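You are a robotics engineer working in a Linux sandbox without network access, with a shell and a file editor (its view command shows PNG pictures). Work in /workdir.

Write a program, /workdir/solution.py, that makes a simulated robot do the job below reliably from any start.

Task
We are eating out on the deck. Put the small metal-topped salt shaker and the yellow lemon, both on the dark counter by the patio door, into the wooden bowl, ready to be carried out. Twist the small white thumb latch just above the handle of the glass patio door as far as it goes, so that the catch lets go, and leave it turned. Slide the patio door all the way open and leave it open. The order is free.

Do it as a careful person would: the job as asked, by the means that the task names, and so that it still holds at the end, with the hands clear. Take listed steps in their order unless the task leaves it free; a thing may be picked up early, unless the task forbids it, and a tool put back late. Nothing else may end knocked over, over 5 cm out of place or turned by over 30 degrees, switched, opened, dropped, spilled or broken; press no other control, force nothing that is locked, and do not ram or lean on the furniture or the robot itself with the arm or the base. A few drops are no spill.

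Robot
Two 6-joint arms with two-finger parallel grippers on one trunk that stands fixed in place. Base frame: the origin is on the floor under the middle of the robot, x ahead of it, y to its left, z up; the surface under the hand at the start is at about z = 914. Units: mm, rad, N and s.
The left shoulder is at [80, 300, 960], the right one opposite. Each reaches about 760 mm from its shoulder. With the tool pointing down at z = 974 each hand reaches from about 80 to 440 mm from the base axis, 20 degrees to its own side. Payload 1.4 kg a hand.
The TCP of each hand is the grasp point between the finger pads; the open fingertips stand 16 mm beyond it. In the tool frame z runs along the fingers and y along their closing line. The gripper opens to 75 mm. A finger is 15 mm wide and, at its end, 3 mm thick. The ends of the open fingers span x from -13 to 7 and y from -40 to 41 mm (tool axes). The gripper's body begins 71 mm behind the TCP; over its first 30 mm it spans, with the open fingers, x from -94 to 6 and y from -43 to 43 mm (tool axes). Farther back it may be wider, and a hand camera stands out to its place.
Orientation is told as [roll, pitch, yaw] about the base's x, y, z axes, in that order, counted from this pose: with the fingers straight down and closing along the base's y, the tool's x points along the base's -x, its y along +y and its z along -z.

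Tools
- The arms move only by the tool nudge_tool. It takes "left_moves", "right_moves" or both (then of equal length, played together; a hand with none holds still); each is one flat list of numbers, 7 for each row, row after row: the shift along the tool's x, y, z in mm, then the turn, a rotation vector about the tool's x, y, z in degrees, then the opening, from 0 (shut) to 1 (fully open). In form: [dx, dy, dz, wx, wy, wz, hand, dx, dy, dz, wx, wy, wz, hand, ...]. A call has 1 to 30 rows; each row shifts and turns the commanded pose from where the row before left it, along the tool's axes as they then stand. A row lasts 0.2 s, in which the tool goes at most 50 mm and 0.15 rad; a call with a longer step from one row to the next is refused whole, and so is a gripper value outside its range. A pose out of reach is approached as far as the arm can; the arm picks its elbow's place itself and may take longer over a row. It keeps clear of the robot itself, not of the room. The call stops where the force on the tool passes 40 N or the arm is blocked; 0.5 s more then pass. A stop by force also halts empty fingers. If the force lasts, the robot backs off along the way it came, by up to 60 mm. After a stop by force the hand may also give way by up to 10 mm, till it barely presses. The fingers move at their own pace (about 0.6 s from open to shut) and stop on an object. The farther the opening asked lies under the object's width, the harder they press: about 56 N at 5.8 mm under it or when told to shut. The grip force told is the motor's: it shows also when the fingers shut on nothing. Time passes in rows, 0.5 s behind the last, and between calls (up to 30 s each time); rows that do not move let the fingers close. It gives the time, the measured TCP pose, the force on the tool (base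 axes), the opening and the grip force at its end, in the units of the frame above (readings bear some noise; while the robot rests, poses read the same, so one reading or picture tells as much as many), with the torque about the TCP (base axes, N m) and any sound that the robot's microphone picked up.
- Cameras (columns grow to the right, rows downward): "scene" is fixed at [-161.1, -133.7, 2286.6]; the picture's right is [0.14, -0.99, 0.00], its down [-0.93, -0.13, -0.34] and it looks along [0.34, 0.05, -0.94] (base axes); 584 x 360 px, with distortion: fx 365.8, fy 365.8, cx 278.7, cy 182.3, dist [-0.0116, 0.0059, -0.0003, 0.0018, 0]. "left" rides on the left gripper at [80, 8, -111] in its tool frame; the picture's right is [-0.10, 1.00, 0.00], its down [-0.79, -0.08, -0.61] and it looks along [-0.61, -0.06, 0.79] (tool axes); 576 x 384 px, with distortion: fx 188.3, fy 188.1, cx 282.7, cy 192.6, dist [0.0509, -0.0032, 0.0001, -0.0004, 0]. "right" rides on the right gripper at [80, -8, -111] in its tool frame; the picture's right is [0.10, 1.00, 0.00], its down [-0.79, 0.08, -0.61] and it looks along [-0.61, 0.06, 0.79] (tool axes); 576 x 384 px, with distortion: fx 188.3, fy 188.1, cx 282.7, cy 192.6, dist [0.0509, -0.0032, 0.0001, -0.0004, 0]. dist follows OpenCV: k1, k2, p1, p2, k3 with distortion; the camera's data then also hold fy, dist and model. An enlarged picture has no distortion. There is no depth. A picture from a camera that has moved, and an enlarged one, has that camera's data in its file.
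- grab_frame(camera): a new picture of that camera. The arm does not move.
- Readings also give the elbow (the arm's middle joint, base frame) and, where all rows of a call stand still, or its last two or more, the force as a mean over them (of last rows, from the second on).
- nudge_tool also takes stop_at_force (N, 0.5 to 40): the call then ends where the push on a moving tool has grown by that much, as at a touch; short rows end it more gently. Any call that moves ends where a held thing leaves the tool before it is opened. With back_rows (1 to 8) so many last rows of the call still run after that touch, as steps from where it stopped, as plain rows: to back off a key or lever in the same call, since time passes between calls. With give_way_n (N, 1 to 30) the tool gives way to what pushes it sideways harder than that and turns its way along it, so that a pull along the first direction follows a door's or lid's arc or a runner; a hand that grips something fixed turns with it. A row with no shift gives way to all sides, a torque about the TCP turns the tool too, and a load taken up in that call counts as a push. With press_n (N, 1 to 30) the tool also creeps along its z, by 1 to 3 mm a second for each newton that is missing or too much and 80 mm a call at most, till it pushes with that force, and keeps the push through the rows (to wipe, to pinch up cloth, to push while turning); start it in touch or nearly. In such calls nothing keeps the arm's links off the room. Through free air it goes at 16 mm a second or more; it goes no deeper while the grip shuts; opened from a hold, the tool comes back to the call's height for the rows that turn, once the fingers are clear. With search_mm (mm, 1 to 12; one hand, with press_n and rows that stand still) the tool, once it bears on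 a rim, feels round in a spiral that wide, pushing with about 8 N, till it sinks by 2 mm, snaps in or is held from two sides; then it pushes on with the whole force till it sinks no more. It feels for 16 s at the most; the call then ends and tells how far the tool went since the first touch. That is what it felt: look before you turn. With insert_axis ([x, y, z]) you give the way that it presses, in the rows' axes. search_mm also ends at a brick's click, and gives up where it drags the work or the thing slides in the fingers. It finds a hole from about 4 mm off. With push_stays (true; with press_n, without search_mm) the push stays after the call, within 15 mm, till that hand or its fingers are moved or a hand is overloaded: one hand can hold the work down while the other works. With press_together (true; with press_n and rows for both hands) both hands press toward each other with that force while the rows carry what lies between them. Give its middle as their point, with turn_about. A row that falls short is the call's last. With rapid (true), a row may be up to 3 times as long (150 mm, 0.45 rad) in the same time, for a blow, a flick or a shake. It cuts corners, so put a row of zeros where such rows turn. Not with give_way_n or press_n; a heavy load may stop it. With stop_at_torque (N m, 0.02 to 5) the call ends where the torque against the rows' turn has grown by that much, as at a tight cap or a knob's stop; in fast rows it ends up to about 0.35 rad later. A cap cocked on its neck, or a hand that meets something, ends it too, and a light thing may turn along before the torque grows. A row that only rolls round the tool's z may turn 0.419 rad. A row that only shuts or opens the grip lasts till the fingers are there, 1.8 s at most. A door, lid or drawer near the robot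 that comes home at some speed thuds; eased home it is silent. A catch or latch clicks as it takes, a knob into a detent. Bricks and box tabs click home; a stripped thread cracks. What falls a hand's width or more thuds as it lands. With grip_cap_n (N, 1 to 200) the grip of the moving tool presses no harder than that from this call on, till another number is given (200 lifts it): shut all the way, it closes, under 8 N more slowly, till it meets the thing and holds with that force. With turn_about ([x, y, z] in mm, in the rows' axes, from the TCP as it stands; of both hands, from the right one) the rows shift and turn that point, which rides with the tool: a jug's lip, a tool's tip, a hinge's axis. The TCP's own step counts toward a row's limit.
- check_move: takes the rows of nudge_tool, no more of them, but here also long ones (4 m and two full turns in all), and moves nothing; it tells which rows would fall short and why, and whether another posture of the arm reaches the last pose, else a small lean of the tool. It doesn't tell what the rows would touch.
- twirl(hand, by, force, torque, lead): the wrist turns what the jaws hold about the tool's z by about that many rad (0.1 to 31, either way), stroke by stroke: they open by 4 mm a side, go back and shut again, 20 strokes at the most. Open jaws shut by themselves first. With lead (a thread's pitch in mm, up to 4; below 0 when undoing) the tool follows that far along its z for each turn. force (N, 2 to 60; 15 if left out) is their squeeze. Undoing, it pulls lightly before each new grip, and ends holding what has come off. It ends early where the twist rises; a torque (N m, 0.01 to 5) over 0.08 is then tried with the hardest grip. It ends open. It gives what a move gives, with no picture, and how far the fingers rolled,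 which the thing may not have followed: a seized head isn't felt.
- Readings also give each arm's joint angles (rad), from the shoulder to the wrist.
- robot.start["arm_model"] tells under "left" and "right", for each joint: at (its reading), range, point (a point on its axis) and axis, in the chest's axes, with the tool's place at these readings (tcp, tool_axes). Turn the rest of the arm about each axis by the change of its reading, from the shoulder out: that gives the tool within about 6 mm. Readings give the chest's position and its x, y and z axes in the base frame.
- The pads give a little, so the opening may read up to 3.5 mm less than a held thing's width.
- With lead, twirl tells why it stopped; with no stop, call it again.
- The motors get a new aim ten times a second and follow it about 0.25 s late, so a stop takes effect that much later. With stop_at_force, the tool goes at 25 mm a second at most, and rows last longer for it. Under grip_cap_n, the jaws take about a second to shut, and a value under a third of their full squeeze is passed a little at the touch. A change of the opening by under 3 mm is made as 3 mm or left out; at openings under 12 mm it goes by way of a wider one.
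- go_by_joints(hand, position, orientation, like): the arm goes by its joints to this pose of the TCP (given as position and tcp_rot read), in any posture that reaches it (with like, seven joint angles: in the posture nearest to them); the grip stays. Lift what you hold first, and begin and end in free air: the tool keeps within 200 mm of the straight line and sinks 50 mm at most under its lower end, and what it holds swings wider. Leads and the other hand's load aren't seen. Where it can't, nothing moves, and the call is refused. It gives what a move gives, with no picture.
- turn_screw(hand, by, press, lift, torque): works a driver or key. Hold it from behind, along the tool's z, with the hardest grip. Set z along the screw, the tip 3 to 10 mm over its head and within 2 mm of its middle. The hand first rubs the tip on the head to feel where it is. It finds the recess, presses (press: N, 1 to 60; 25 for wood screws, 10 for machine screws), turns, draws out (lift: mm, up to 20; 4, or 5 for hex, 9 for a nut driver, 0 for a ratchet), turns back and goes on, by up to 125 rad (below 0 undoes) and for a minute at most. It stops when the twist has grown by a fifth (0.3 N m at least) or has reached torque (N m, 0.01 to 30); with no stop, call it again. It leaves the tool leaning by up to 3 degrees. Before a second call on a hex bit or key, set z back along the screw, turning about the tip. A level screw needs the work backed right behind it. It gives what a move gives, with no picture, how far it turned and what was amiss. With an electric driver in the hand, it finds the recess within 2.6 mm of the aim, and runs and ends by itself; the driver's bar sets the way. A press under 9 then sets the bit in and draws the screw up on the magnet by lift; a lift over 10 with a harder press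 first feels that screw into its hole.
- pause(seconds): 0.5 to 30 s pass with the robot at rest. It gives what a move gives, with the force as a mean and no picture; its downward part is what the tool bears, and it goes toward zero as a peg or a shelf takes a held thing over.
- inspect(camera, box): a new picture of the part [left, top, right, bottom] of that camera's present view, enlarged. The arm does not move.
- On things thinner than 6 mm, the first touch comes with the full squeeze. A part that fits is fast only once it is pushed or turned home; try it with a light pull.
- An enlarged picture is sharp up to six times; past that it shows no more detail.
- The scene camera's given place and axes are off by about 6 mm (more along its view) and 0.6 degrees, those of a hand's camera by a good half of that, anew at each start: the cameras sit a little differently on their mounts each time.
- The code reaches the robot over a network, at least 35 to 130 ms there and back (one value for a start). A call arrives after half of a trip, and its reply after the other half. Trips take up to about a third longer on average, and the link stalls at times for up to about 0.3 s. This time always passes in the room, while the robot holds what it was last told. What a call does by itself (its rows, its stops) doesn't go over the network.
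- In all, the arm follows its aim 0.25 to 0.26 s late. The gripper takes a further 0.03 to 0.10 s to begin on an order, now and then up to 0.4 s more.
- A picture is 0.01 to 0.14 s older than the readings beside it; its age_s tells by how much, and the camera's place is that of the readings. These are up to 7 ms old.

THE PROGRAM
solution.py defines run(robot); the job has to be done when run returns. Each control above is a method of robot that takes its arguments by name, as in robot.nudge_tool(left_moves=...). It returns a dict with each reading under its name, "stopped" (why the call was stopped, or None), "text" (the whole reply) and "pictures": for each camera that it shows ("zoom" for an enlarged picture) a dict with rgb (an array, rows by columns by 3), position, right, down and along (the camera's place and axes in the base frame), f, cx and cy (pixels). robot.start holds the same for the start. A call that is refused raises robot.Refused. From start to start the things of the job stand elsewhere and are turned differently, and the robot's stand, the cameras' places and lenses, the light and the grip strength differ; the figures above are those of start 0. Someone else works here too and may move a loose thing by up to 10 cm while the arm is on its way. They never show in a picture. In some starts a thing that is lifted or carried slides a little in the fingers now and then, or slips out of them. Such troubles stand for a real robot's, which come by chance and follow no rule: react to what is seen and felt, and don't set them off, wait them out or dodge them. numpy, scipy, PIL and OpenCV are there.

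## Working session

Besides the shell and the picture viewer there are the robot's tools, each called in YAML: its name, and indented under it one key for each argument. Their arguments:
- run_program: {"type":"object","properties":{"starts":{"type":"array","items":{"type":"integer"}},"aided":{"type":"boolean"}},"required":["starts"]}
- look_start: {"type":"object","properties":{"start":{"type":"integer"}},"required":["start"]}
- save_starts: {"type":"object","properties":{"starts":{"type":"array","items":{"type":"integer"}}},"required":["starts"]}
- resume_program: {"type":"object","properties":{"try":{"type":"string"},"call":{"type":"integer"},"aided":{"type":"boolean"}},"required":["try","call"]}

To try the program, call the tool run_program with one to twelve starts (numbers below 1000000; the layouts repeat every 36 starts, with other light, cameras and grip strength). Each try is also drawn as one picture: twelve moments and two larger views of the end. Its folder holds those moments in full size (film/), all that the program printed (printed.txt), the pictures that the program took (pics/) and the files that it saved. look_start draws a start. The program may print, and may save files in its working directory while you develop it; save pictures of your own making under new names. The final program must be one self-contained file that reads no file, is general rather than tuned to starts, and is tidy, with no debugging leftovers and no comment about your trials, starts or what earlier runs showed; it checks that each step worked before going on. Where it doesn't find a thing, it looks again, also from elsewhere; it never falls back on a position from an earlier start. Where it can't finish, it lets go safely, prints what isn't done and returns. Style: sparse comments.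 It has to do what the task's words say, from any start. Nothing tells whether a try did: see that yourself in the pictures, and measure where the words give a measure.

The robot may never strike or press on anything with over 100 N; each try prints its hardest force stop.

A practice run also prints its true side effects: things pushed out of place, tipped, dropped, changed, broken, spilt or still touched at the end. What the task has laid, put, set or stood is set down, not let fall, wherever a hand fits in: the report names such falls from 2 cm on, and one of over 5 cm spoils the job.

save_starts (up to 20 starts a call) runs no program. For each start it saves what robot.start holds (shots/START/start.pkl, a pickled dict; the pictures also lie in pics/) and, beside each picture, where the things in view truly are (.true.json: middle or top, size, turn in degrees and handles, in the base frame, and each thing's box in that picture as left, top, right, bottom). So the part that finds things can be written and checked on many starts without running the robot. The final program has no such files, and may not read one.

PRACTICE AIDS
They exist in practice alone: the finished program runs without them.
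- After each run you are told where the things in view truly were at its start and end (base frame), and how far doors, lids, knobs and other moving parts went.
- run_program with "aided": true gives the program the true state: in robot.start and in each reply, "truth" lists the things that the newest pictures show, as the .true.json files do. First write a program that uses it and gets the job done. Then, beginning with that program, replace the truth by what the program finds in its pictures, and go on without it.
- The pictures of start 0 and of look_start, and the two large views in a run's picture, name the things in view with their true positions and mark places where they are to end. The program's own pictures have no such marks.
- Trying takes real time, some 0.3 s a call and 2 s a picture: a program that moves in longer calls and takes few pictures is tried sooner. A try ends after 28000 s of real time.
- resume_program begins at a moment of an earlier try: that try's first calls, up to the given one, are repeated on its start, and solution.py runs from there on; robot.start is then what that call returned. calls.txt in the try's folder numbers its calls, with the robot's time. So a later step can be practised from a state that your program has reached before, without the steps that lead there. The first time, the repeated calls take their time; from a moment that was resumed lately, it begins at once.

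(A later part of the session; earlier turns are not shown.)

```bash
cd /workdir; cat src/c_see.py src/c2_things.py src/c3_counter.py
```

```text
def balanced(rgb):
    """A picture without its colour cast, judged by the nearly grey parts."""
    spots = rgb[::4, ::4].reshape(-1, 3)
    hues = np.log(spots[(spots.min(-1) > 15) & (spots.max(-1) < 245)] + 2)
    hues -= hues.mean(-1, keepdims=True)
    cast = np.zeros(3, np.float32)
    for within in (0.35, 0.2, 0.12):
        cast = np.median(np.vstack([cast, hues[norm(hues - cast) < within]]), axis=0)
    return rgb / np.exp(cast)


class View:
    """A picture and its camera."""

    def __init__(self, picture):
        self.rgb = balanced(np.asarray(picture['rgb'], np.float32)[..., :3])
        self.size = np.array(self.rgb.shape[1::-1])
        self.position = np.array(picture['position'], float)
        self.axes = np.array([picture[name] for name in ('right', 'down', 'along')], float)
        self.focal = np.array([picture['f'], picture.get('fy') or picture['f']], float)
        self.centre = np.array([picture['cx'], picture['cy']], float)
        self.dist = np.array(picture['dist'] if picture.get('dist') is not None else np.zeros(5), float)

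    def pixels(self, points, bent=True):
        """Where points show in the picture; NaN for those behind the camera."""
        seen = (points - self.position) @ self.axes.T
        x, y = np.moveaxis(seen[..., :2] / np.where(seen[..., 2:] > 5, seen[..., 2:], np.nan), -1, 0)
        k1, k2, p1, p2, _ = self.dist * bent
        r2 = np.minimum(x * x + y * y, 6)
        bulge = 1 + k1 * r2 + k2 * r2 * r2
        x, y = x * bulge + 2 * p1 * x * y + p2 * (r2 + 2 * x * x), y * bulge + 2 * p2 * x * y + p1 * (r2 + 2 * y * y)
        return np.stack([x, y], -1) * self.focal + self.centre

    def ground(self, pixels, height):
        """The points at a height that these pixels show."""
        matrix = np.array([[self.focal[0], 0, self.centre[0]], [0, self.focal[1], self.centre[1]], [0, 0, 1]])
        flat = cv2.undistortPoints(np.array(pixels, float).reshape(-1, 1, 2), matrix, self.dist)[:, 0]
        rays = np.c_[flat, np.ones(len(flat))] @ self.axes
        return self.position + rays * (height - self.position[2]) / rays[:, 2:]


def sample(image, pixels):
    """An image's values at pixels; NaN outside it."""
    spots = np.nan_to_num(pixels, nan=-9)
    return map_coordinates(image, [spots[..., 1], spots[..., 0]], order=1, cval=np.nan)


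def climb(score, start, steps, rounds):
    """The best parameters near a start, by ever finer grids."""
    grid = np.stack(np.meshgrid(*[np.arange(-2, 3)] * len(start)), -1).reshape(-1, len(start))
    for fineness in 0.6 ** np.arange(rounds):
        tries = start + grid * steps * fineness
        scores = score(tries)
        start = tries[np.argmax(scores)]
    return start, scores.max()


# Edges in the door's frame: two ends, the side that is whiter (or, on the wooden floor, redder).
WHITE_EDGES = [((10, 38, 200), (10, 38, 880), -Y), ((10, 38, 1100), (10, 38, 1700), -Y),
               ((-620, -372, 914), (-330, -372, 914), Y), ((-330, -372, 914), (-40, -372, 914), Y),
               ((-25, -400, 914), (-25, -750, 914), Z), ((-20, -376, 930), (-20, -376, 1380), Y),
               ((-20, -390, 1403), (-20, -500, 1403), Z)]
FLOOR_EDGES = [((-30, -300, 0), (-30, 700, 0), -X), ((-1100, -345, 0), (-60, -345, 0), Y)]


def find_room(view):
    """The door's frame, from the scene camera's picture."""
    white = view.rgb.min(-1) / np.percentile(view.rgb.min(-1), 88)
    red = (view.rgb[..., 0] - view.rgb[..., 2]) / (view.rgb[..., 0] + 40)

    def scorer(reach, blur):
        def score(poses):
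            axes = Rotation.from_euler('z', poses[:, 2:], degrees=True).as_matrix()
            steps = []
            for image, spots, sides in layers:
                more, less = [sample(image, view.pixels(np.einsum('pij,nj->pni', axes, spots + way * reach * sides)
                                                        + poses[:, None] * [1, 1, 0])) for way in (1, -1)]
                steps.append(np.nan_to_num(np.clip((more - less) / 0.3, -1, 1)))
            return np.hstack(steps).mean(-1)

        layers = [(cv2.GaussianBlur(image, (0, 0), blur), np.concatenate([np.linspace(a, b, 14) for a, b, _ in edges]),
                   np.repeat([side for *_, side in edges], 14, axis=0))
                  for image, edges in ((white, WHITE_EDGES), (red, FLOOR_EDGES))]
        return score

    poses = np.stack(np.meshgrid(np.arange(300, 950, 30.0), np.arange(-600, 700, 30.0), np.arange(-70, 71, 4.0)), -1).reshape(-1, 3)
    rough = np.concatenate([scorer(28, 2.0)(part) for part in np.array_split(poses, 20)])
    fits = [climb(scorer(18, 1.4), pose, [12, 12, 1.5], 2)[0] for pose in poses[np.argsort(-rough)[:12]]]
    pose, score = max((climb(scorer(8, 0.8), pose, [5, 5, 0.6], 4) for pose in fits), key=lambda fit: fit[1])
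    return Room(pose * [1, 1, 0], pose[2]), score


# Outlines as rings: place along the axis, radius. Of the shaker, the salt and the cap show.
RINGS = {'lemon': [(39.5 * np.sin(a), 29 * np.cos(a)**0.85) for a in np.linspace(-1.45, 1.45, 13)],
         'shaker': [(-37, 18.2), (11, 16.8), (32, 16.8), (38, 13.5), (44, 6)],
         'bowl': [(-55, 45), (-42, 60), (-20, 70), (20, 82), (55, 88.3)]}
CIRCLE = turn(np.arange(32)[:, None] * np.pi / 16 * Z) @ X
BLOB = {'lemon': (0, 31), 'shaker': (-8, 20), 'bowl': (20, 80)}


def tint(rgb, kind):
    """How well each pixel's colour fits a kind of thing, from 0 to 1."""
    r, g, b = np.moveaxis(rgb, -1, 0)
    if kind == 'lemon':
        fit = (g - b - 0.9 * np.maximum(r - g, 0) - 12) / (0.35 * r + 25)
    elif kind == 'bowl':
        fit = (0.8 * r - b - 2.5 * np.maximum(g - b - 1.7 * (r - g) - 5, 0) - 5) / (0.2 * r + 12)
    elif kind == 'pale':
        fit = (0.6 - (r - b) / (r + 10)) / 0.3
    else:
        fit = (np.minimum(g, b) - np.maximum(r - b - 20, 0)) / 200
    return np.clip(fit, 0, 1)


def outline(view, thing, count=72):
    """Points of a thing on its outline in a picture, their pixels and the outline's outward normals."""
    ring = CIRCLE[:, :2] @ np.linalg.svd(thing.axis[None])[2][1:]
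    points = np.concatenate([thing.middle + at * thing.axis + radius * ring for at, radius in RINGS[thing.kind]])
    points = points[(points - view.position) @ view.axes[2] > 20]
    if len(points) < 50:
        raise Failed('it is behind the camera')
    hull = cv2.convexHull(view.pixels(points, bent=False).astype(np.float32), returnPoints=False)[:, 0]
    points = points[np.r_[hull, hull[0]]]
    rays = (points - view.position) / norm(points - view.position)[:, None]
    walked = np.r_[0, np.cumsum(norm(np.diff(rays, axis=0)))]
    points = np.stack([np.interp(np.arange(count) * walked[-1] / count, walked, part) for part in points.T], -1)
    pixels = view.pixels(points)
    along = np.roll(pixels, -1, 0) - np.roll(pixels, 1, 0)
    return points, pixels, along[:, ::-1] * [1, -1] / norm(along)[:, None]


def fit_thing(view, image, thing, firm):
    """Draw a thing's outline onto the edges in a picture, keeping its height and its turn so firmly."""
    height = thing.middle[2]
    for reach in np.array([1, 1, 0.6, 0.4, 0.25, 0.15, 0.15]) * (0.5 * BLOB[thing.kind][1] + 4):
        points, pixels, normals = outline(view, thing)
        scale = view.focal[0] / norm(thing.middle - view.position)
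        edge = max(1.2, 1.2 * scale)
        offsets = np.linspace(-1, 1, 25) * max(reach * scale, 1.5)
        inside, outside = [sample(image, pixels[:, None] + (offsets + way)[:, None] * normals[:, None]) for way in (-edge, edge)]
        steps = np.nan_to_num((inside - outside) / (0.3 + 0.7 * inside))
        weights = np.maximum(steps * (1 - 0.3 * (offsets / offsets[-1])**2), 1e-3)
        weights = np.maximum(weights - 0.8 * weights.max(1, keepdims=True), 0)
        shifts, trust = weights @ offsets / weights.sum(1), np.clip(steps.max(1) / 0.3 - 0.3, 0, 1)
        motions = [X, Y, Z, np.cross(Z, points - thing.middle) / 40]
        slopes = np.nan_to_num(np.stack([((view.pixels(points + way) - pixels) * normals).sum(-1) for way in motions], -1))
        stay, weights = np.diag([0.02, 0.02, firm[0], 99 if thing.upright() else firm[1]]) * scale, trust
        for _ in range(3):
            change = np.linalg.lstsq(np.vstack([slopes * weights[:, None], stay]),
                                     np.r_[shifts * weights, stay @ [0, 0, height - thing.middle[2], 0]], rcond=None)[0]
            weights = trust / np.sqrt(1 + ((slopes @ change - shifts) / (0.4 * offsets[-1]))**2)
        thing = Thing(thing.kind, thing.middle + change[:3], turn(change[3] / 40 * Z) @ thing.axis)
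    shown = np.isfinite(inside[:, 12] + outside[:, 12])
    return thing, np.clip(steps[:, 9:16].max(1) / 0.5, 0, 1).sum() / max(shown.sum(), 36)


def spot(view, room, expected, within, firm=(8, 0.1), mouth=None):
    """The best match for a thing near where it is expected, on the counter or in the bowl's mouth; and its worth, up to 1."""
    kind, image = expected.kind, tint(view.rgb, expected.kind)
    wood = cv2.morphologyEx(tint(view.rgb, 'bowl'), cv2.MORPH_OPEN, np.ones((13, 13))) > 0.5
    hidden = ~mouth if mouth is not None else cv2.dilate(np.uint8(wood & (kind != 'bowl')), np.ones((3, 3))) > 0
    lift, radius = BLOB[kind]
    size = radius * view.focal[0] / norm(expected.middle - view.position)
    if kind == 'shaker':
        image = cv2.morphologyEx(image, cv2.MORPH_CLOSE, cv2.getStructuringElement(cv2.MORPH_ELLIPSE, (int(0.6 * size) | 1,) * 2))
    image[hidden] = 0
    blobs = cv2.blur(image, (int(1.4 * size) | 1,) * 2) - cv2.blur(image, (int(4 * size) | 1,) * 2)
    blobs = cv2.GaussianBlur(blobs, (0, 0), min(0.3 * size, 8))
    rows, columns = np.nonzero((blobs == cv2.dilate(blobs, np.ones((9, 9)))) & (blobs > 0.05))
    image[hidden], fits = np.nan, [(expected, 0.0)]
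    if not len(rows):
        return fits[0]
    middles = view.ground(np.c_[columns, rows], expected.middle[2] + lift * expected.axis[2]) - lift * expected.axis[2] * Z
    x, y, _ = room.local(middles).T
    near = (norm(middles - expected.middle) < within) & (x > -680) & (x < -20) & (y < -340) & (y > -950)
    middles = list(middles[near][np.argsort(-blobs[rows, columns][near])[:6]]) + [expected.middle]
    turns = [0] if expected.upright() or firm[1] > 1 else [0, np.pi / 2] if kind == 'lemon' else np.arange(8) * np.pi / 4
    for middle in middles:
        for angle in turns:
            axis = turn(angle * Z) @ expected.axis
            with contextlib.suppress(Failed):
                fits.append(fit_thing(view, image, Thing(kind, middle - lift * axis * [1, 1, 0], axis), firm))
    return max(fits, key=lambda fit: fit[1] * (abs(fit[0].middle[2] - expected.middle[2]) < 45))


def find_glass(view, room, things):
    """The drinking glass that stands on the counter, by the thin line of its rim."""
    grey = cv2.GaussianBlur(np.log(view.rgb.mean(-1) + 20), (0, 0), 0.6)
    lines = np.subtract(*[cv2.morphologyEx(grey, how, np.ones((5, 5))) for how in (cv2.MORPH_CLOSE, cv2.MORPH_OPEN)])
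    lines = cv2.GaussianBlur(lines, (0, 0), 0.7) + 0.02
    tops = room.at(np.stack(np.meshgrid(np.arange(-620, -60, 3.0), np.arange(-900, -400, 3.0), COUNTER + 92), -1).reshape(-1, 3))
    tops = tops[np.all([norm((tops - t.middle)[:, :2]) > (120 if t.kind == 'bowl' else 60) for t in things], axis=0)]
    on, inside, outside = [sample(lines, view.pixels(tops[:, None] + radius * CIRCLE)) for radius in (39, 32, 46)]
    scores = np.nan_to_num(np.clip(1 - np.maximum(inside, outside) / on, -0.2, 0.5)).mean(-1)
    return Thing('glass', tops[np.argmax(scores)] - 46 * Z, Z), scores.max()


SURE = {'lemon': 0.75, 'shaker': 0.52, 'bowl': 0.6}
WIDTH = {'lemon': (46, 73), 'shaker': (28, 46)}
GENTLE_GRIP, HARD_GRIP = 22, 200
HOVER = COUNTER + 205


class Counter:
    """The right arm's work at the counter. The things are kept where that hand's camera sees them."""

    def __init__(self, robot, arm, room):
        self.robot, self.arm, self.room = robot, arm, room
        self.things, self.in_bowl, self.tried = {}, {}, []
        self.load = self.grasp = None
        self.width, self.standing, self.upset = 0.0, True, False

    def others(self, *kinds):
        return [thing for thing in self.things.values() if thing.kind not in kinds]

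    def check(self, went):
        """Raise unless the last move went through with the load still in the grip."""
        if self.load and self.arm.opening < self.width - 12:
            kind, self.load, self.upset = self.load.kind, None, True
            raise Failed(f'the {kind} slipped from the fingers')
        if not went:
            raise Failed(f'the hand was stopped: {self.arm.stopped}')

    def go(self, p, R):
        self.check(route(self.arm, self.room, self.others(), p, R, self.load))

    def rise(self):
        """Straight up, clear of everything on the counter."""
        arm = self.arm
        steps = np.arange(arm.p[2] + 25, HOVER + 10, 25)
        return arm.through([arm.ik(*within_reach(arm, np.r_[arm.p[:2], z], arm.R)) for z in steps], step=30)

    def hover(self, point):
        x, y, _ = point - self.arm.base
        place = point - np.array([x, y, 0]) / np.hypot(x, y) * np.interp(np.hypot(x, y), [420, 680], [50, 150])
        self.go(*within_reach(self.arm, np.r_[place[:2], HOVER], tool(np.degrees(np.arctan2(y, x)), 33)))

    def overlook(self):
        """Find the things roughly with the scene camera, swinging the arm out of its way as needed."""
        arm, room = self.arm, self.room
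        scene = View(self.robot.start['pictures']['scene'])
        corners = scene.pixels(room.at([[x, y, z] for x in (-640, -80) for y in (-370, -860) for z in (914, 1030)]))
        box = np.clip([np.nanmin(corners, 0), np.nanmax(corners, 0)], 0, scene.size).astype(int).ravel().tolist()
        guesses = [Thing(kind, room.at([-330, -580, COUNTER]), axis) for kind, axis in
                   [('bowl', Z), ('lemon', X), ('shaker', Z)] + [('shaker', X)] * self.upset if kind not in self.in_bowl]
        for guess in guesses:
            guess.middle[2] += guess.height()
        found = {}
        for heading in (10, -100, 35):
            self.check(arm.through([arm.folded(np.degrees(arm.q[0])), arm.folded(room.heading + heading)]))
            view = View(keep(self.robot.inspect(camera='scene', box=box), 'zoom'))
            fits = [spot(view, room, guess, 500) for guess in guesses]
            fits.append(find_glass(view, room, [thing for thing, _ in fits]))
            for thing, score in fits:
                found[thing.kind] = max(found.get(thing.kind, (thing, 0)), (thing, score), key=lambda fit: fit[1])
            log('overlook', heading, [(k, t.middle.round(), t.axis.round(1), round(s, 2)) for k, (t, s) in found.items()])
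            if all(score > SURE[kind] + 0.12 for kind, (_, score) in found.items() if kind in SURE):
                break
        self.things.update({kind: thing for kind, (thing, _) in found.items()})

    def glance(self, kind, carry_over):
        """Find a thing with the hand's camera, and any others in view; gives how far it is from where it was thought."""
        view, old = self.arm.view(), self.things[kind]
        new, score = spot(view, self.room, old, 220, firm=(0.05, 0.1))
        log('glance', kind, new.middle, new.axis.round(2), f'{score:.2f}', new.middle - old.middle)
        if score < SURE[kind]:
            return view, np.inf
        self.things[kind], moved = new, norm(new.middle - old.middle)
        for other in self.others(kind, *self.in_bowl):
            if carry_over and moved < 75:
                other.middle[:2] += (new.middle - old.middle)[:2]
            other.middle[2] = new.middle[2] - new.height() + other.height()
            if other.kind in SURE:
                seen, score = spot(view, self.room, other, 120)
                log('   also', other.kind, seen.middle, f'{score:.2f}', seen.middle - other.middle)
                if score > SURE[other.kind] + 0.2:
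                    self.things[other.kind] = seen
        return view, moved

    def seek(self, kind, carry_over=False):
        """Bring the hand over a thing and see it from there; if it isn't there, search the counter."""
        places = [self.room.at([x, y, COUNTER]) for x, y in ((-250, -450), (-250, -620), (-480, -650), (-480, -480))]
        for place in [None] + places:
            if place is not None:
                self.things[kind].middle[:2], carry_over = place[:2], False
            for _ in range(3):
                self.hover(self.things[kind].middle)
                view, moved = self.glance(kind, carry_over)
                carry_over = False
                if moved < 55:
                    return view
                if moved == np.inf:
                    break
        raise Failed(f'the {kind} is nowhere to be seen')

    def sight(self, kind, within):
        """From close by, where the arm's own errors count least, see a thing again and shift all places to match."""
        view, thing = self.arm.view(), self.things[kind]
        seen, score = spot(view, self.room, thing, 70, firm=(0.3, 99))
        shift, ray = seen.middle - thing.middle, (thing.middle - view.position) / norm(thing.middle - view.position)
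        log('sight', kind, seen.middle, seen.axis.round(2), f'{score:.2f}', shift)
        if score < SURE[kind] - 0.24 or norm(shift) > within:
            raise Failed(f'the {kind} is not where it was')
        shift -= (0.7 if kind == 'lemon' else 0.1) * (shift @ ray) * ray
        for thing in self.others():
            thing.middle += shift
        return shift

    def look_into_bowl(self):
        """See what the bowl holds, with the hand rolled so that its camera looks straight in."""
        x, y, _ = self.things['bowl'].middle - self.arm.base
        R = tool(np.degrees(np.arctan2(y, x)), 28, 90)
        self.go(*within_reach(self.arm, np.r_[self.things['bowl'].middle[:2], HOVER] - 35 * R[:, 0], R))
        view = self.arm.view()
        bowl, score = spot(view, self.room, self.things['bowl'], 70, firm=(0.05, 0.1))
        log('top', bowl.middle - self.things['bowl'].middle, f'{score:.2f}')
        if score < SURE['bowl'] - 0.2:
            raise Failed('the bowl is not where it was')
        rim = view.pixels(bowl.middle + 70 * CIRCLE + BOWL_RIM / 2 * Z)
        mouth = cv2.fillPoly(np.zeros(view.rgb.shape[:2]), [np.nan_to_num(rim).astype(np.int32)], 1) > 0
        self.in_bowl = {}
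        for kind, colour, axis in ('lemon', 'lemon', X), ('shaker', 'pale', Z):
            rows, columns = np.nonzero(mouth & (cv2.medianBlur(tint(view.rgb, colour), 5) > 0.5))
            area = len(rows) * (norm(bowl.middle - view.position) / view.focal[0])**2
            log('in bowl', kind, f'{area:.0f}')
            if area > 600:
                thing = Thing(kind, bowl.middle, axis)
                level = bowl.middle[2] + BOWL_FLOOR - BOWL_RIM / 2 + thing.height()
                thing.middle = view.ground([columns.mean(), rows.mean()], level)[0]
                if kind == 'lemon':
                    thing = spot(view, self.room, thing, 40, firm=(8, 0.1), mouth=mouth)[0]
                self.things[kind], self.in_bowl[kind] = thing, Thing(kind, thing.middle - bowl.middle, thing.axis)
                log('   lies', thing.middle - bowl.middle, thing.axis.round(2))

    def plan(self, kind, like=None, without=None):
        return plan_grasp(self.arm, self.room, self.things[kind], self.others(kind, without), self.tried, like)

    def pick(self, kind):
        arm = self.arm
        p, R, cost = self.plan(kind)
        log('plan', kind, p, f'{cost:.1f}')
        self.go(*drawn_back(arm, p, R, 70))
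        self.tried.append(R)
        self.sight(kind, within=36)
        p, R, cost = self.plan(kind, like=R)
        log('plan', kind, p, f'{cost:.1f}')
        offset = p - self.things[kind].hold()
        self.check(arm.settle(*drawn_back(arm, p, R, 70), tries=1) and arm.settle(*drawn_back(arm, p, R, 34)))
        self.sight(kind, within=22)
        p = self.things[kind].hold() + offset
        if abs((p - arm.p) @ arm.R[:, 1] - (p - drawn_back(arm, p, R, 34)[0]) @ R[:, 1]) > 2.5:
            self.check(arm.settle(*drawn_back(arm, p, R, 34)))
        self.check(arm.settle(p, R, tries=2))
        arm.play(grip=0, hold=6, grip_cap_n=GENTLE_GRIP)
        log('gripped', arm.opening, arm.R.T @ (self.things[kind].middle - arm.p), arm.force)
        if not WIDTH[kind][0] < arm.opening < WIDTH[kind][1]:
            raise Failed(f'the {kind} is not well in the grip')
        thing, self.tried = self.things.pop(kind), []
        self.load = Thing(kind, arm.R.T @ (thing.middle - arm.p) * [1, 0, 1], arm.R.T @ thing.axis)
        self.grasp, self.width, self.standing = (arm.p, arm.R), arm.opening, thing.upright()
        self.check(self.rise())

    def lower(self, places, R, into=None):
        """Take the load down through these places till it is borne, and let go of it."""
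        arm = self.arm
        self.go(*within_reach(arm, np.r_[places[0][:2], max(places[0][2] + 75, HOVER - 15)], R))
        self.check(arm.settle(*within_reach(arm, places[0] + 45 * Z, R), tries=2))
        if into:
            places = places + self.sight(into, within=30)
        for count, place in enumerate(places, 1):
            self.check(arm.settle(*within_reach(arm, place, R), tries=1 + (count == len(places)), step=10))
        for _ in range(4):
            height = arm.p[2]
            self.check(arm.through([arm.ik(*within_reach(arm, arm.aim[0] - 6 * Z, arm.aim[1]))]))
            log('down', arm.p - places[-1], arm.force, arm.opening)
            if height - arm.p[2] < 3:
                break
        load, self.load = self.load, None
        axis = Z if self.standing else arm.R @ load.axis * [1, 1, 0]
        self.things[load.kind] = Thing(load.kind, arm.p + arm.R @ load.middle, axis / norm(axis))
        arm.play(grip=arm.opening + 12, hold=4)
        self.check(self.rise())
        arm.play(grip=FULL_OPENING, hold=1)

    def put_in_bowl(self):
        self.seek('bowl')
        bowl = self.things['bowl']
        inside = [Thing(thing.kind, bowl.middle + thing.middle, thing.axis) for thing in self.in_bowl.values()]
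        self.lower(*plan_release(self.arm, self.load, self.standing, bowl, inside, self.others('bowl', *self.in_bowl)), into='bowl')

    def step(self):
        """Do what is next; gives the things that are not yet seen in the bowl."""
        if self.load:
            self.put_in_bowl()
        else:
            self.overlook()
            self.seek('bowl', carry_over=True)
        self.look_into_bowl()
        wanted = [kind for kind in ('lemon', 'shaker') if kind not in self.in_bowl]
        if wanted:
            kind = wanted[0]
            self.seek(kind)
            if len(wanted) == 2 and self.plan('lemon')[2] > self.plan('lemon', without='shaker')[2] + 7:
                self.seek('shaker')
                self.pick('shaker')
                p, R = plan_parking(self.arm, self.room, self.load, self.grasp, self.others())
                self.lower([p + 25 * Z, p], R)
                self.seek(kind)
            self.pick(kind)
        return wanted

    def fill_bowl(self):
        for _ in range(12):
            try:
                if not self.step():
                    return
            except Failed as trouble:
                print(f'Trying again: {trouble}.')
                log('TROUBLE', trouble)
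                if not self.load:
                    self.arm.play(grip=FULL_OPENING, hold=3)
                self.rise()
        raise Failed('the bowl could not be filled')
```

```bash
cd /workdir; cat src/c4_hardware.py src/d_door.py src/dbg.py src/e_main.py src/x18.py mk.sh
```

```text
# Edges of the door's leaf: two ends, the lighter side, the number of points. The first shows only while it is shut.
LEAF_EDGES = [((6, -35, 850), (6, -35, 1220), Y, 24), ((19, 34, 850), (19, 34, 1220), -Y, 24),
              ((0, -17, 885), (0, -17, 1163), Y, 24), ((0, 17, 885), (0, 17, 1163), -Y, 24),
              ((0, -14, 1168), (0, 14, 1168), -Z, 7), ((0, -14, 880), (0, 14, 880), Z, 7)]
PADDLE_EDGES = [((-17, -6.5, -32), (-17, -6.5, 4), Y, 8), ((-17, 6.5, -32), (-17, 6.5, 4), -Y, 8),
                ((-17, -4, 8), (-17, 4, 8), -Z, 4), ((-17, -4, -35), (-17, 4, -35), Z, 4)]
BOW = np.array([[-8, 5, 1073], [-15, 10, 1068], [-25, 17, 1056], [-34, 23, 1040], [-43, 30, 1020], [-51, 35, 990.0]])
LATCH_PIVOT = np.array([0, 0, 1140.0])


def edge_points(edges):
    return (np.concatenate([np.linspace(a, b, count) for a, b, _, count in edges]),
            np.concatenate([[side] * count for *_, side, count in edges]))


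def paddle_points(angle):
    points, sides = (part @ turn(np.radians(angle) * X) for part in edge_points(PADDLE_EDGES))
    return points + LATCH_PIVOT, sides


def bow_points(eye):
    bow = np.vstack([BOW, BOW[-2::-1] * [1, 1, -1] + 2 * BOW[-1] * Z])
    middles = np.concatenate([np.linspace(a, b, 3)[:2] for a, b in zip(bow, bow[1:])])
    sides = np.cross(np.gradient(middles, axis=0), middles - eye)
    sides /= norm(sides)[:, None]
    return np.vstack([middles - 7.5 * sides, middles + 7.5 * sides]), np.vstack([sides, -sides])


def find_leaf(view, leaf, target, reach, latch, ajar=False):
    """The frame of the door's leaf as a hand's camera sees it round a target; also its roll, the latch's angle and the match's worth."""
    grey = np.log(view.rgb.mean(-1) + 10)
    parts = edge_points(LEAF_EDGES[ajar:]), bow_points(leaf.local(view.position)), paddle_points(latch)
    points, sides = map(np.concatenate, zip(*parts))
    shown = np.isfinite(sample(grey, view.pixels(leaf.at(points)))) & (abs(points[:, 2] - target[2]) < 160)
    ray = target - leaf.local(view.position)
    ways = np.array([ray / ray[0], Y, Z])

    def scorer(width, points=points[shown], sides=sides[shown]):
        def score(fits):
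            rolls, shifts = turn(fits[:, 3:] / 100 * X), target + fits[:, None, :3] @ ways
            light, dark = [sample(image, view.pixels(leaf.at((points - target + way * sides) @ rolls + shifts))) for way in (width, -width)]
            return np.nan_to_num(np.tanh((light - dark) / 0.08)).mean(-1)

        image = cv2.GaussianBlur(grey, (0, 0), max(0.5 * width * view.focal[0] / norm(ray), 0.6))
        return score

    spans = [np.linspace(-share * reach, share * reach, count) for share, count in ((0.8, 7), (1, 31), (0.8, 13))]
    fits = np.stack(np.meshgrid(*spans, np.arange(-10, 11, 4.0)), -1).reshape(-1, 4)
    rough = np.concatenate([scorer(3.5)(part) for part in np.array_split(fits, 8)])
    fits = np.array([climb(scorer(2.5), fit, [5, 1.3, 2.5, 1.3], 2)[0] for fit in fits[np.argsort(-rough)[:10]]])
    fit, score = climb(scorer(1.5), fits[np.argmax(scorer(1.5)(fits))], [2, 0.7, 1, 0.7], 3)
    latch = max(range(0, 60, 2), key=lambda angle: scorer(2, *paddle_points(angle))(fit[None])[0])
    return Room(leaf.at(fit[:3] @ ways), leaf.heading), np.degrees(fit[3] / 100), latch, score


LATCH_HOLD, LATCH_TURN = np.array([0, 0, 1122.0]), 50
BAR, BAR_DEPTH, TRAVEL = np.array([-49.0, 35.0, 980.0]), 18.0, 740.0
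STEADY_LEAD, FLEX, LOOSE_GRIP = 0.16, 0.37, 28


def draw_in(arm):
    return arm.through([arm.folded(np.degrees(arm.q[0]))])


def face(arm, leaf, target, latch, ajar=False):
    """Bring the hand before a point of the door's leaf and see the leaf from there."""
    R = tool(leaf.heading, 90)
    q = arm.ik(leaf.at(target - 130 * X), R)
    if not arm.through([arm.folded(np.degrees(arm.q[0])), arm.folded(np.degrees(q[0])), q], grip=55):
        raise Failed('the way to the door is blocked')
    arm.sync()
    fits = []
    for aside in (0, -45, 45):
        if aside:
            arm.line(leaf.at(target + [-140, aside, 0]))
        fits.append(find_leaf(arm.view(), leaf, target, 45 if ajar else 60, latch, ajar))
        log('leaf', arm.side, leaf.local(fits[-1][0].origin), np.array(fits[-1][1:]).round(2).tolist())
        seen, _, angle, score = max(fits, key=lambda fit: fit[-1])
        if score > (0.55 if len(fits) < 3 else 0.42):
            return seen, angle
    raise Failed("the door's handle is nowhere to be seen")


def close_in(arm, leaf, latch):
    """See the leaf again from just before the latch; gives its frame and the roll that sets the hand level."""
    arm.settle(leaf.at(LATCH_HOLD - 62 * X), tool(leaf.heading, 90), tries=2)
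    seen, roll, angle, score = find_leaf(arm.view(), leaf, LATCH_HOLD, 12, latch)
    log('near', leaf.local(seen.origin), f'roll {roll:.1f} latch {angle} {score:.2f}')
    if score < 0.35:
        raise Failed("the door's handle is not where it was")
    return seen, roll


def twist_latch(arm, leaf, angle):
    """Grip the latch's paddle as it stands and roll the hand about its pivot up to its stop; tells whether it clicked."""
    def pose(degrees, back):
        about = turn(-np.radians(degrees) * leaf.into)
        return leaf.at(LATCH_PIVOT - back * X) + about @ (LATCH_HOLD - LATCH_PIVOT), about @ tool(leaf.heading, 90)

    def turned():
        return -np.degrees(Rotation.from_matrix(arm.R @ tool(leaf.heading, 90).T).as_rotvec() @ leaf.into)

    leaf, roll = close_in(arm, leaf, angle)
    first = angle + roll
    arm.play(grip=29, hold=1)
    arm.settle(*pose(first, 46))
    arm.play(hold=12, press_n=4)
    depth = -leaf.local(arm.p)[0]
    log('touch', leaf.local(arm.p), arm.force, arm.stopped)
    arm.line(*pose(first, depth + 2))
    arm.play(grip=0, hold=4, grip_cap_n=HARD_GRIP)
    if not 9 < arm.opening < 17:
        raise Failed('the latch is not in the grip')
    log('latch grip', arm.opening, leaf.local(arm.p), turned())
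    aim = LATCH_TURN + roll
    arm.play([pose(degrees, depth + 2) for degrees in np.linspace(first, aim, 14)[1:]])
    clicked = 'click' in arm.text
    log('latch', turned(), arm.torque, 'click' in arm.text, arm.stopped, arm.opening)
    while aim - turned() < 7 and aim < LATCH_TURN + 25:
        aim += 3
        arm.play([pose(aim, depth + 2)])
        clicked |= 'click' in arm.text
        log('latch', aim, turned(), arm.torque, 'click' in arm.text, arm.stopped, arm.opening)
    arm.line(*pose(turned() + 1, depth + 2))
    arm.play(grip=29, hold=3)
    arm.line(arm.aim[0] - 70 * leaf.into, step=15)
    return clicked


def undo_latch(arm, room):
    """Turn the latch till it is seen to stand at its stop; gives the door's frame as the hand saw it."""
    leaf, angle = face(arm, room, LATCH_HOLD, 0)
    for _ in range(4):
        try:
            clicked = twist_latch(arm, leaf, angle if angle > 6 else 0)
        except Failed as trouble:
            clicked = False
            print(f'Trying again: {trouble}.')
            arm.play(grip=29, hold=3)
            arm.line(arm.aim[0] - 60 * leaf.into, step=15)
        arm.line(leaf.at(LATCH_HOLD - 110 * X), tool(leaf.heading, 90), grip=55)
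        leaf, _, angle, score = find_leaf(arm.view(), leaf, LATCH_HOLD, 20, LATCH_TURN)
        log('latch seen', angle, f'{score:.2f}')
        if angle >= LATCH_TURN - (18 if clicked else 4):
            return leaf
    raise Failed('the latch would not turn')


def bar_pose(room, bar, slant):
    R = tool(room.heading + slant, 90)
    return bar + BAR_DEPTH * R[..., 2], R


def slant_of(arm, room):
    z = room.axes.T @ arm.R[:, 2]
    return np.degrees(np.arctan2(z[1], z[0]))


def best_slant(arm, room, bar, side):
    """The hand's slant to the door that lines it up best with the slide, so that the soft wrist bears little."""
    beside_jamb = side > 0 and room.local(bar)[1] < 150
    slants = side * np.arange(30.0, 48.0 if beside_jamb else 71.0)
    worth = abs(slants)
    for ahead in (0, 80):
        q = arm.ik(*bar_pose(room, bar + ahead * room.along, slants))
        worth = worth - 60 * np.maximum(1.1 - np.nan_to_num(q[:, 2]), 0) - 1000 * np.maximum(abs(q[:, 4] + 0.05) - 1.42, 0)
    return slants[np.argmax(worth)]


def feel_plate(arm, leaf):
    """With the fingers wide round the handle's bar, touch the plate behind it; gives the leaf's frame at that depth."""
    arm.play(grip=70, hold=1)
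    arm.settle(leaf.at(BAR), tool(leaf.heading, 90), tries=2)
    arm.play(hold=15, press_n=4)
    beyond = leaf.local(arm.p)[0] + FINGERTIP
    log('plate', leaf.local(arm.p), arm.force, arm.stopped)
    if abs(beyond) > 24:
        raise Failed("the door's handle is not where it was")
    return Room(leaf.at(beyond * X), leaf.heading)


def take_bar(arm, room, bar, slant):
    """With the fingers round the bar, turn the hand to a slant and grip; gives the bar's place as felt."""
    start = slant_of(arm, room)
    arm.play(grip=LOOSE_GRIP, hold=3)
    arm.line(*bar_pose(room, bar, start))
    arm.play([bar_pose(room, bar, s) for s in np.linspace(start, slant, int(abs(slant - start) / 6) + 2)[1:]])
    arm.sync()
    arm.play(grip=0, hold=4, grip_cap_n=HARD_GRIP)
    log('bar', slant, arm.opening, room.local(arm.p), room.local(arm.aim[0]), slant_of(arm, room).round())
    if not 10 < arm.opening < 24:
        raise Failed('the handle is not in the grip')
    across = arm.R[:, 1] * [1, 1, 0]
    return bar + across * ((arm.p - bar) @ across)


def heave(arm, room, bar, side, need, most):
    """Move the door on by a finger's width.

    The arm can keep up only STEADY_LEAD at its first joint. Leaning across the track spares that joint;
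    where this isn't enough, the door gets a short tug instead of a steady pull."""
    outward = (bar - arm.base) * [1, 1, 0]
    outward /= norm(outward)

    def felt(force):
        return np.hypot(0.92 * abs(force @ outward) + 10, 0.92 * np.cross(outward, force)[2] + 1.5)

    def posture(force):
        p = arm.p + FLEX * (force + arm.force) @ room.along * room.along
        q = arm.ik(np.r_[p[:2], room.at(BAR)[2]], tool(room.heading + slant_of(arm, room), 90))
        return np.clip((q if np.isfinite(q).all() else arm.q) + give @ force, LOW + 0.01, HIGH - 0.01)

    give = arm.give(arm.q, bar)
    ways = [room.along + side * across * room.into for across in np.arange(0.15, 0.66, 0.05)]
    for way in ways:
        if (need + 2.5) * give[0] @ way < STEADY_LEAD + 0.01 and felt((need + 2.5) * way) < most - 1.5:
            heave.info = f'glide k{abs(way @ room.into):.2f}'
            return arm.through([posture((need + 2.5) * way)], step=22, hold=2)
    way = ways[0]
    steady = posture(way * min(need, (STEADY_LEAD - 0.01) / (give[0] @ way)))
    peak = max(pull for pull in np.arange(20, min(need + 12, max(39, most - 8)), 0.5) if felt(pull * way) < most)
    heave.info = f'tug {peak:.1f}'
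    tug = posture(peak * way)
    rows = arm.joint_path(arm.ik(*arm.aim), steady, 25) + [arm.fk(steady)] * 2
    rows += arm.joint_path(steady, tug, 140) + [arm.fk(tug)] * 2 + arm.joint_path(tug, steady, 140)
    return arm.play(rows, rapid=True)


class Door:
    """The sliding door: how far it is open, and the force that it takes."""

    def __init__(self, left, right, room):
        self.left, self.right, self.room = left, right, room
        self.travel, self.need, self.most = 0.0, 21.0, 41.0

    def slide(self, arm, room, bar, side, until):
        """Lead the gripped handle along its track, pulling (side -1) or pushing (side 1), while this grip serves."""
        held, first, farthest, idle = arm.R.T @ (bar - arm.p), self.travel, self.travel, 0
        while self.travel < until and idle < 3:
            off = abs(slant_of(arm, room) - best_slant(arm, room, bar, side))
            if self.travel > first + 40 and (off > 12 or abs(arm.q[4]) > 1.48 or arm.q[2] < 0.6):
                break
            stop = '' if heave(arm, room, bar, side, self.need, self.most) else arm.stopped
            if stop:
                arm.sync()
            if arm.opening < 8:
                raise Failed('the handle slipped from the grip')
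            bar = arm.p + arm.R @ held + FLEX * (arm.force @ room.along) * room.along
            bar[2] = room.at(BAR)[2]
            moved = room.local(bar)[1] - BAR[1] - self.travel
            self.travel += moved
            log(f'{self.travel:.0f} s{slant_of(arm, room):.0f} need{self.need:.1f} {heave.info} d{moved:.1f}', (room.axes.T @ arm.force).round(), arm.torque, arm.opening, self.most, stop[11:50], arm.text[arm.text.find('heard'):][:20] if 'heard' in arm.text else '')
            hard = self.need > 30
            idle, farthest = (idle + hard, farthest) if self.travel < farthest + 2.5 else (0, self.travel)
            if hard and moved < 6:
                self.most = min(self.most + (2 if moved < 3 else 'force' not in stop), 50 if self.travel > TRAVEL - 30 else 54)
            elif 'force' in stop:
                self.most = max(self.most - 1, 39)
            self.need = min(self.need + np.interp(moved, [2, 8, 16, 30], [2, 0.3, 0, -1.5]), 34)
        for _ in range(2):
            arm.through([arm.q], step=25)
        return bar, idle >= 3

    def work(self, arm, until):
        """Take the handle with one hand and move it so far along the track, or until it goes no farther."""
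        ajar = bool(self.travel > 10)
        leaf, _ = face(arm, Room(self.room.at(self.travel * Y) * [1, 1, 0], self.room.heading), BAR, LATCH_TURN, ajar)
        try:
            leaf = feel_plate(arm, leaf)
            room, bar = Room(leaf.at(-self.travel * Y), leaf.heading), leaf.at(BAR)
            arm.line(*bar_pose(room, bar, 0))
            middle, stuck = room.local(arm.base)[1] - BAR[1] + 10, False
            while not stuck and self.travel < until:
                side = 1 if self.travel > middle - 15 else -1
                bar = take_bar(arm, room, bar, 0)
                bar = take_bar(arm, room, bar, best_slant(arm, room, bar, side))
                bar, stuck = self.slide(arm, room, bar, side, until if side > 0 else middle)
        finally:
            log('end', self.travel)
            arm.play(grip=max(36, arm.grip), hold=3)
            arm.line(arm.aim[0] - 60 * arm.aim[1][:, 2])
            arm.line(arm.aim[0] - 60 * leaf.into)
            draw_in(arm)

    def open(self):
        """The left hand does the work; the right one first brings the handle within its reach, if need be."""
        x, y, _ = self.room.local(self.left.base) - BAR
        handover = y - np.sqrt(max(660**2 - x**2, 285**2))
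        for _ in range(5):
            try:
                if np.hypot(x, y - self.travel) > 686 and self.travel < handover:
                    self.work(self.right, handover)
                self.right.through([self.right.folded(np.degrees(self.right.q[0])), self.right.folded(self.room.heading - 40)])
                self.work(self.left, np.inf)
                if self.travel > TRAVEL - 30:
                    return
            except Failed as trouble:
                print(f'Trying again: {trouble}.')
                log('TROUBLE', trouble)
        raise Failed(f'the door got only {self.travel:.0f} mm open')


import pickle
np.set_printoptions(suppress=True, precision=1, linewidth=200)
LOG, SHOTS, NOW = [], [], [0]
def log(*a): LOG.append(f'{NOW[0]:5.0f} ' + ' '.join(str(x) for x in a))
def keep(reply, cam):
    pic = dict(reply['pictures'][cam]); pic['tag'] = f'{len(SHOTS)} {cam}'; pic['truth'] = {t['name']: t for t in reply.get('truth', [])}
    SHOTS.append(pic); log('pic', pic['tag']); return pic
_read = Arm.read
def _timed(self, reply):
    _read(self, reply); NOW[0] = reply['t']
    if self.stopped: log('STOP', self.side, self.stopped[:90])
Arm.read = _timed
def run(robot):
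    try: job(robot)
    finally:
        open('log.txt', 'w').write('\n'.join(LOG) + '\n'); pickle.dump(SHOTS, open('shots.pkl', 'wb'))
        print('t', NOW[0], 'stops', sum('STOP' in l for l in LOG))


def survey(robot, arms):
    """Draw both arms in and find the door's frame, looking again with them out of the way if need be."""
    room, score = find_room(View(robot.start['pictures']['scene']))
    for arm in arms:
        arm.through([arm.q + 1.5 * UP, arm.folded(np.degrees(arm.q[0]))])
    for spread in (0, 40):
        if score > 0.55:
            break
        for arm in arms:
            arm.through([arm.folded(-spread * arm.sign)])
        again = find_room(View(keep(robot.grab_frame(camera='scene'), 'scene')))
        room, score = max((room, score), again, key=lambda fit: fit[1])
    log('room', room.origin, room.heading, score)
    if score < 0.35:
        raise Failed('the door and the counter are nowhere to be seen')
    return room


def open_door(left, right, room):
    arm = right if right.reaches(room.at(LATCH_HOLD), tool(room.heading, 90)) else left
    leaf = undo_latch(arm, room)
    draw_in(arm)
    Door(left, right, leaf).open()


def job(robot):
    left, right = Arm(robot, 'left'), Arm(robot, 'right')
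    room = survey(robot, [right, left])
    for what, work in (('The lemon and the shaker are not both in the bowl', Counter(robot, right, room).fill_bowl),
                       ('The door is not unlatched and fully open', lambda: open_door(left, right, room))):
        try:
            work()
        except (Failed, robot.Refused) as trouble:
            print(f'{what}: {trouble}.')
        for arm in (left, right):
            draw_in(arm)


def job(robot):
    left, right = Arm(robot, 'left'), Arm(robot, 'right')
    room, score = find_room(View(robot.start['pictures']['scene']))
    for arm in (left, right):
        arm.through([arm.q + 1.5 * UP, arm.folded(np.degrees(arm.q[0]))])
    c = Counter(robot, right, room)
    c.overlook(); c.seek('bowl', True); c.seek('shaker'); c.pick('shaker')
    p, R = plan_parking(right, room, c.load, c.grasp, c.others())
    c.go(p + 60 * Z, R)
    way = R[:, 2] * [1, 1, 0] / norm(R[:2, 2])
    sign = 1 if int(room.origin[0]) % 2 else -1
    p2, R2 = within_reach(right, p - 2 * Z, turn(sign * 0.6 * way) @ R)
    right.settle(p2, R2)
    right.play(grip=75, hold=6)
    c.load = None; c.upset = True
    c.rise()
    log('TOPPLED')
    try: c.fill_bowl()
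    except Failed as e: print(e)
    draw_in(right)
cd /workdir/src; cat a_arm.py b_plan.py c_see.py c2_things.py c3_counter.py c4_hardware.py d_door.py dbg.py $1.py > ../solution.py; python3 -m pyflakes ../solution.py 2>/dev/null; python3 -c "import ast;ast.parse(open('../solution.py').read())"
```

```bash
cd /workdir; ls runs/050_start144 runs/050_start144/film; cut -c1-220 runs/050_start144/log.txt | head -80
```

```text
runs/050_start144:
calls.txt
film
film.png
log.txt
pics
printed.txt
shots.pkl
solution.py

runs/050_start144/film:
00_0s.png
01_13s.png
02_26s.png
03_44s.png
04_55s.png
05_67s.png
06_82s.png
07_98s.png
08_113s.png
09_135s.png
10_154s.png
11_171s.png
    9 pic 0 zoom
    9 overlook 10 [('bowl', array([ 136., -690.,  970.]), array([0., 0., 1.]), np.float64(0.99)), ('lemon', array([ 413., -753.,  943.]), array([-0.8,  0.5,  0. ]), np.float64(0.98)), ('shaker', array([ 363., -576.,  958
   13 pic 1 right
   13 glance bowl [ 129.  -683.5  975.4] [0. 0. 1.] 0.99 [-7.1  6.7  5.8]
   13    also lemon [ 390.4 -735.7  948.4] 1.00 [-15.4  10.8   0. ]
   13    also shaker [ 343.6 -565.1  963.9] 0.42 [-12.5   4.1   0. ]
   15 pic 2 right
   15 glance shaker [ 351.3 -575.1  959. ] [0. 0. 1.] 0.72 [-4.8 -5.8 -4.9]
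   15    also bowl [ 126.6 -706.8  970.5] 0.52 [ -2.4 -23.3   0. ]
   15    also lemon [ 402.1 -751.4  943.5] 1.00 [ 11.8 -15.6   0.1]
   15 plan shaker [ 348.7 -572.6  968.1] 0.0
   17 pic 3 right
   17 sight shaker [ 352.7 -577.6  957. ] [0. 0. 1.] 0.70 [ 1.4 -2.5 -2. ]
   17 plan shaker [ 349.9 -575.   966.4] 0.0
   18   settle [-0.6  1.9 -3.2] [-4.  4.  9. -8.  0. -1.] [-5.  7.  4. -5.  0. -0.]
   19   settle [-0.1 -0.6 -0.2] [-4.  6.  6. -7.  0. -1.] [ 2.  5. -5.  5. -2.  2.]
   19 pic 4 right
   19 sight shaker [ 353.1 -576.6  959.1] [0. 0. 1.] 0.68 [0.6 0.8 1.9]
   20   settle [-1.5 -0.8 -3.3] [-1.  5.  1. -1. -1.  1.] [ 3.  7.  4. -4. -3.  4.]
   24 gripped 36.6 [ 1.9  0.7 11.6] [ 0.8 -0.6  1.9]
   28   settle [ 0.6  1.2 -3.5] [  1. -10.   5.  -6.  -1.  -1.] [-6. 17. -1. -8. 21.  6.]
   29   settle [ 0.5  1.  -2.4] [ -3.   2.   4. -12.  13.   3.] [-1. 10. -1. -4.  5.  4.]
   33 TOPPLED
   37 pic 5 zoom
   37 overlook 10 [('bowl', array([ 136., -690.,  970.]), array([0., 0., 1.]), np.float64(0.99)), ('lemon', array([ 413., -753.,  943.]), array([ 0.8, -0.5,  0. ]), np.float64(0.98)), ('shaker', array([ 369., -514.,  958
   41 pic 6 right
   41 glance bowl [ 129.1 -683.4  976. ] [0. 0. 1.] 1.00 [-7.   6.9  6.4]
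   41    also lemon [ 390.6 -735.3  949. ] 1.00 [-15.2  11.   -0. ]
   41    also shaker [ 362.4 -506.9  964.5] 0.00 [0. 0. 0.]
   44 pic 7 right
   44 top [ 6.   3.7 -0.7] 1.00
   44 in bowl lemon 0
   44 in bowl shaker 0
   48 STOP right stopped in row 16 (right hand): the arm was blocked (forearm on something outside); the co
   48 TROUBLE the hand was stopped: stopped in row 16 (right hand): the arm was blocked (forearm on something outside); the commanded pose is now the measured one
   51 STOP right stopped in row 4 (right hand): the arm was blocked; the commanded pose is now the measured
   51 TROUBLE the hand was stopped: stopped in row 4 (right hand): the arm was blocked; the commanded pose is now the measured one
   55 pic 8 zoom
   55 overlook 10 [('bowl', array([ 136., -690.,  970.]), array([0., 0., 1.]), np.float64(0.99)), ('lemon', array([ 413., -753.,  943.]), array([-0.8,  0.5,  0. ]), np.float64(0.98)), ('shaker', array([ 369., -514.,  958
   59 pic 9 right
   59 glance bowl [ 128.9 -683.7  975.7] [0. 0. 1.] 1.00 [-7.1  6.7  6.1]
   59    also lemon [ 390.2 -735.9  948.7] 1.00 [-15.4  10.6   0. ]
   59    also shaker [ 362.3 -507.1  964.2] 0.00 [0. 0. 0.]
   62 pic 10 right
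   62 top [ 6.   4.  -0.2] 0.96
   62 in bowl lemon 0
   62 in bowl shaker 0
   66 STOP right stopped in row 16 (right hand): the arm was blocked (forearm on something outside); the co
   66 TROUBLE the hand was stopped: stopped in row 16 (right hand): the arm was blocked (forearm on something outside); the commanded pose is now the measured one
   71 pic 11 zoom
   71 overlook 10 [('bowl', array([ 136., -690.,  970.]), array([0., 0., 1.]), np.float64(0.99)), ('lemon', array([ 413., -753.,  943.]), array([-0.8,  0.5,  0. ]), np.float64(0.98)), ('shaker', array([ 369., -514.,  958
   75 pic 12 right
   75 glance bowl [ 128.4 -682.6  976.2] [0. 0. 1.] 0.99 [-7.8  7.6  6.6]
   75    also lemon [ 389.7 -735.2  949.1] 1.00 [-15.3  10.3  -0. ]
   75    also shaker [ 361.6 -506.2  964.7] 0.00 [0. 0. 0.]
   78 pic 13 right
   78 top [ 6.9  2.8 -0.5] 0.98
   78 in bowl lemon 0
   78 in bowl shaker 0
   82 STOP right stopped in row 16 (right hand): the arm was blocked (forearm on something outside); the co
   82 TROUBLE the hand was stopped: stopped in row 16 (right hand): the arm was blocked (forearm on something outside); the commanded pose is now the measured one
   87 pic 14 zoom
   87 overlook 10 [('bowl', array([ 136., -690.,  970.]), array([0., 0., 1.]), np.float64(0.99)), ('lemon', array([ 413., -753.,  943.]), array([ 0.8, -0.5,  0. ]), np.float64(0.98)), ('shaker', array([ 369., -514.,  958
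   91 pic 15 right
   91 glance bowl [ 128.3 -682.8  976.3] [0. 0. 1.] 1.00 [-7.8  7.5  6.7]
   91    also lemon [ 389.5 -735.6  949.2] 1.00 [-15.5  10.1  -0. ]
   91    also shaker [ 361.6 -506.3  964.8] 0.00 [0. 0. 0.]
   94 pic 16 right
   94 top [ 7.1  3.  -0.8] 0.98
   94 in bowl lemon 0
   94 in bowl shaker 0
   98 STOP right stopped in row 16 (right hand): the arm was blocked (forearm on something outside); the co
   98 TROUBLE the hand was stopped: stopped in row 16 (right hand): the arm was blocked (forearm on something outside); the commanded pose is now the measured one
  101 STOP right stopped in row 3 (right hand): the force on the tool passed its limit at 40 N (the reading
  101 TROUBLE the hand was stopped: stopped in row 3 (right hand): the force on the tool passed its limit at 40 N (the readings are from after the stop); the commanded pose is now the measured one
  105 pic 17 zoom
  105 overlook 10 [('bowl', array([ 136., -690.,  970.]), array([0., 0., 1.]), np.float64(0.99)), ('lemon', array([ 413., -753.,  943.]), array([-0.8,  0.5,  0. ]), np.float64(0.97)), ('shaker', array([ 369., -514.,  958
  109 pic 18 right
  109 glance bowl [ 128.8 -683.4  976.1] [0. 0. 1.] 1.00 [-7.4  7.   6.5]
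  109    also lemon [ 389.9 -735.4  949. ] 1.00 [-15.5  10.8  -0. ]
```

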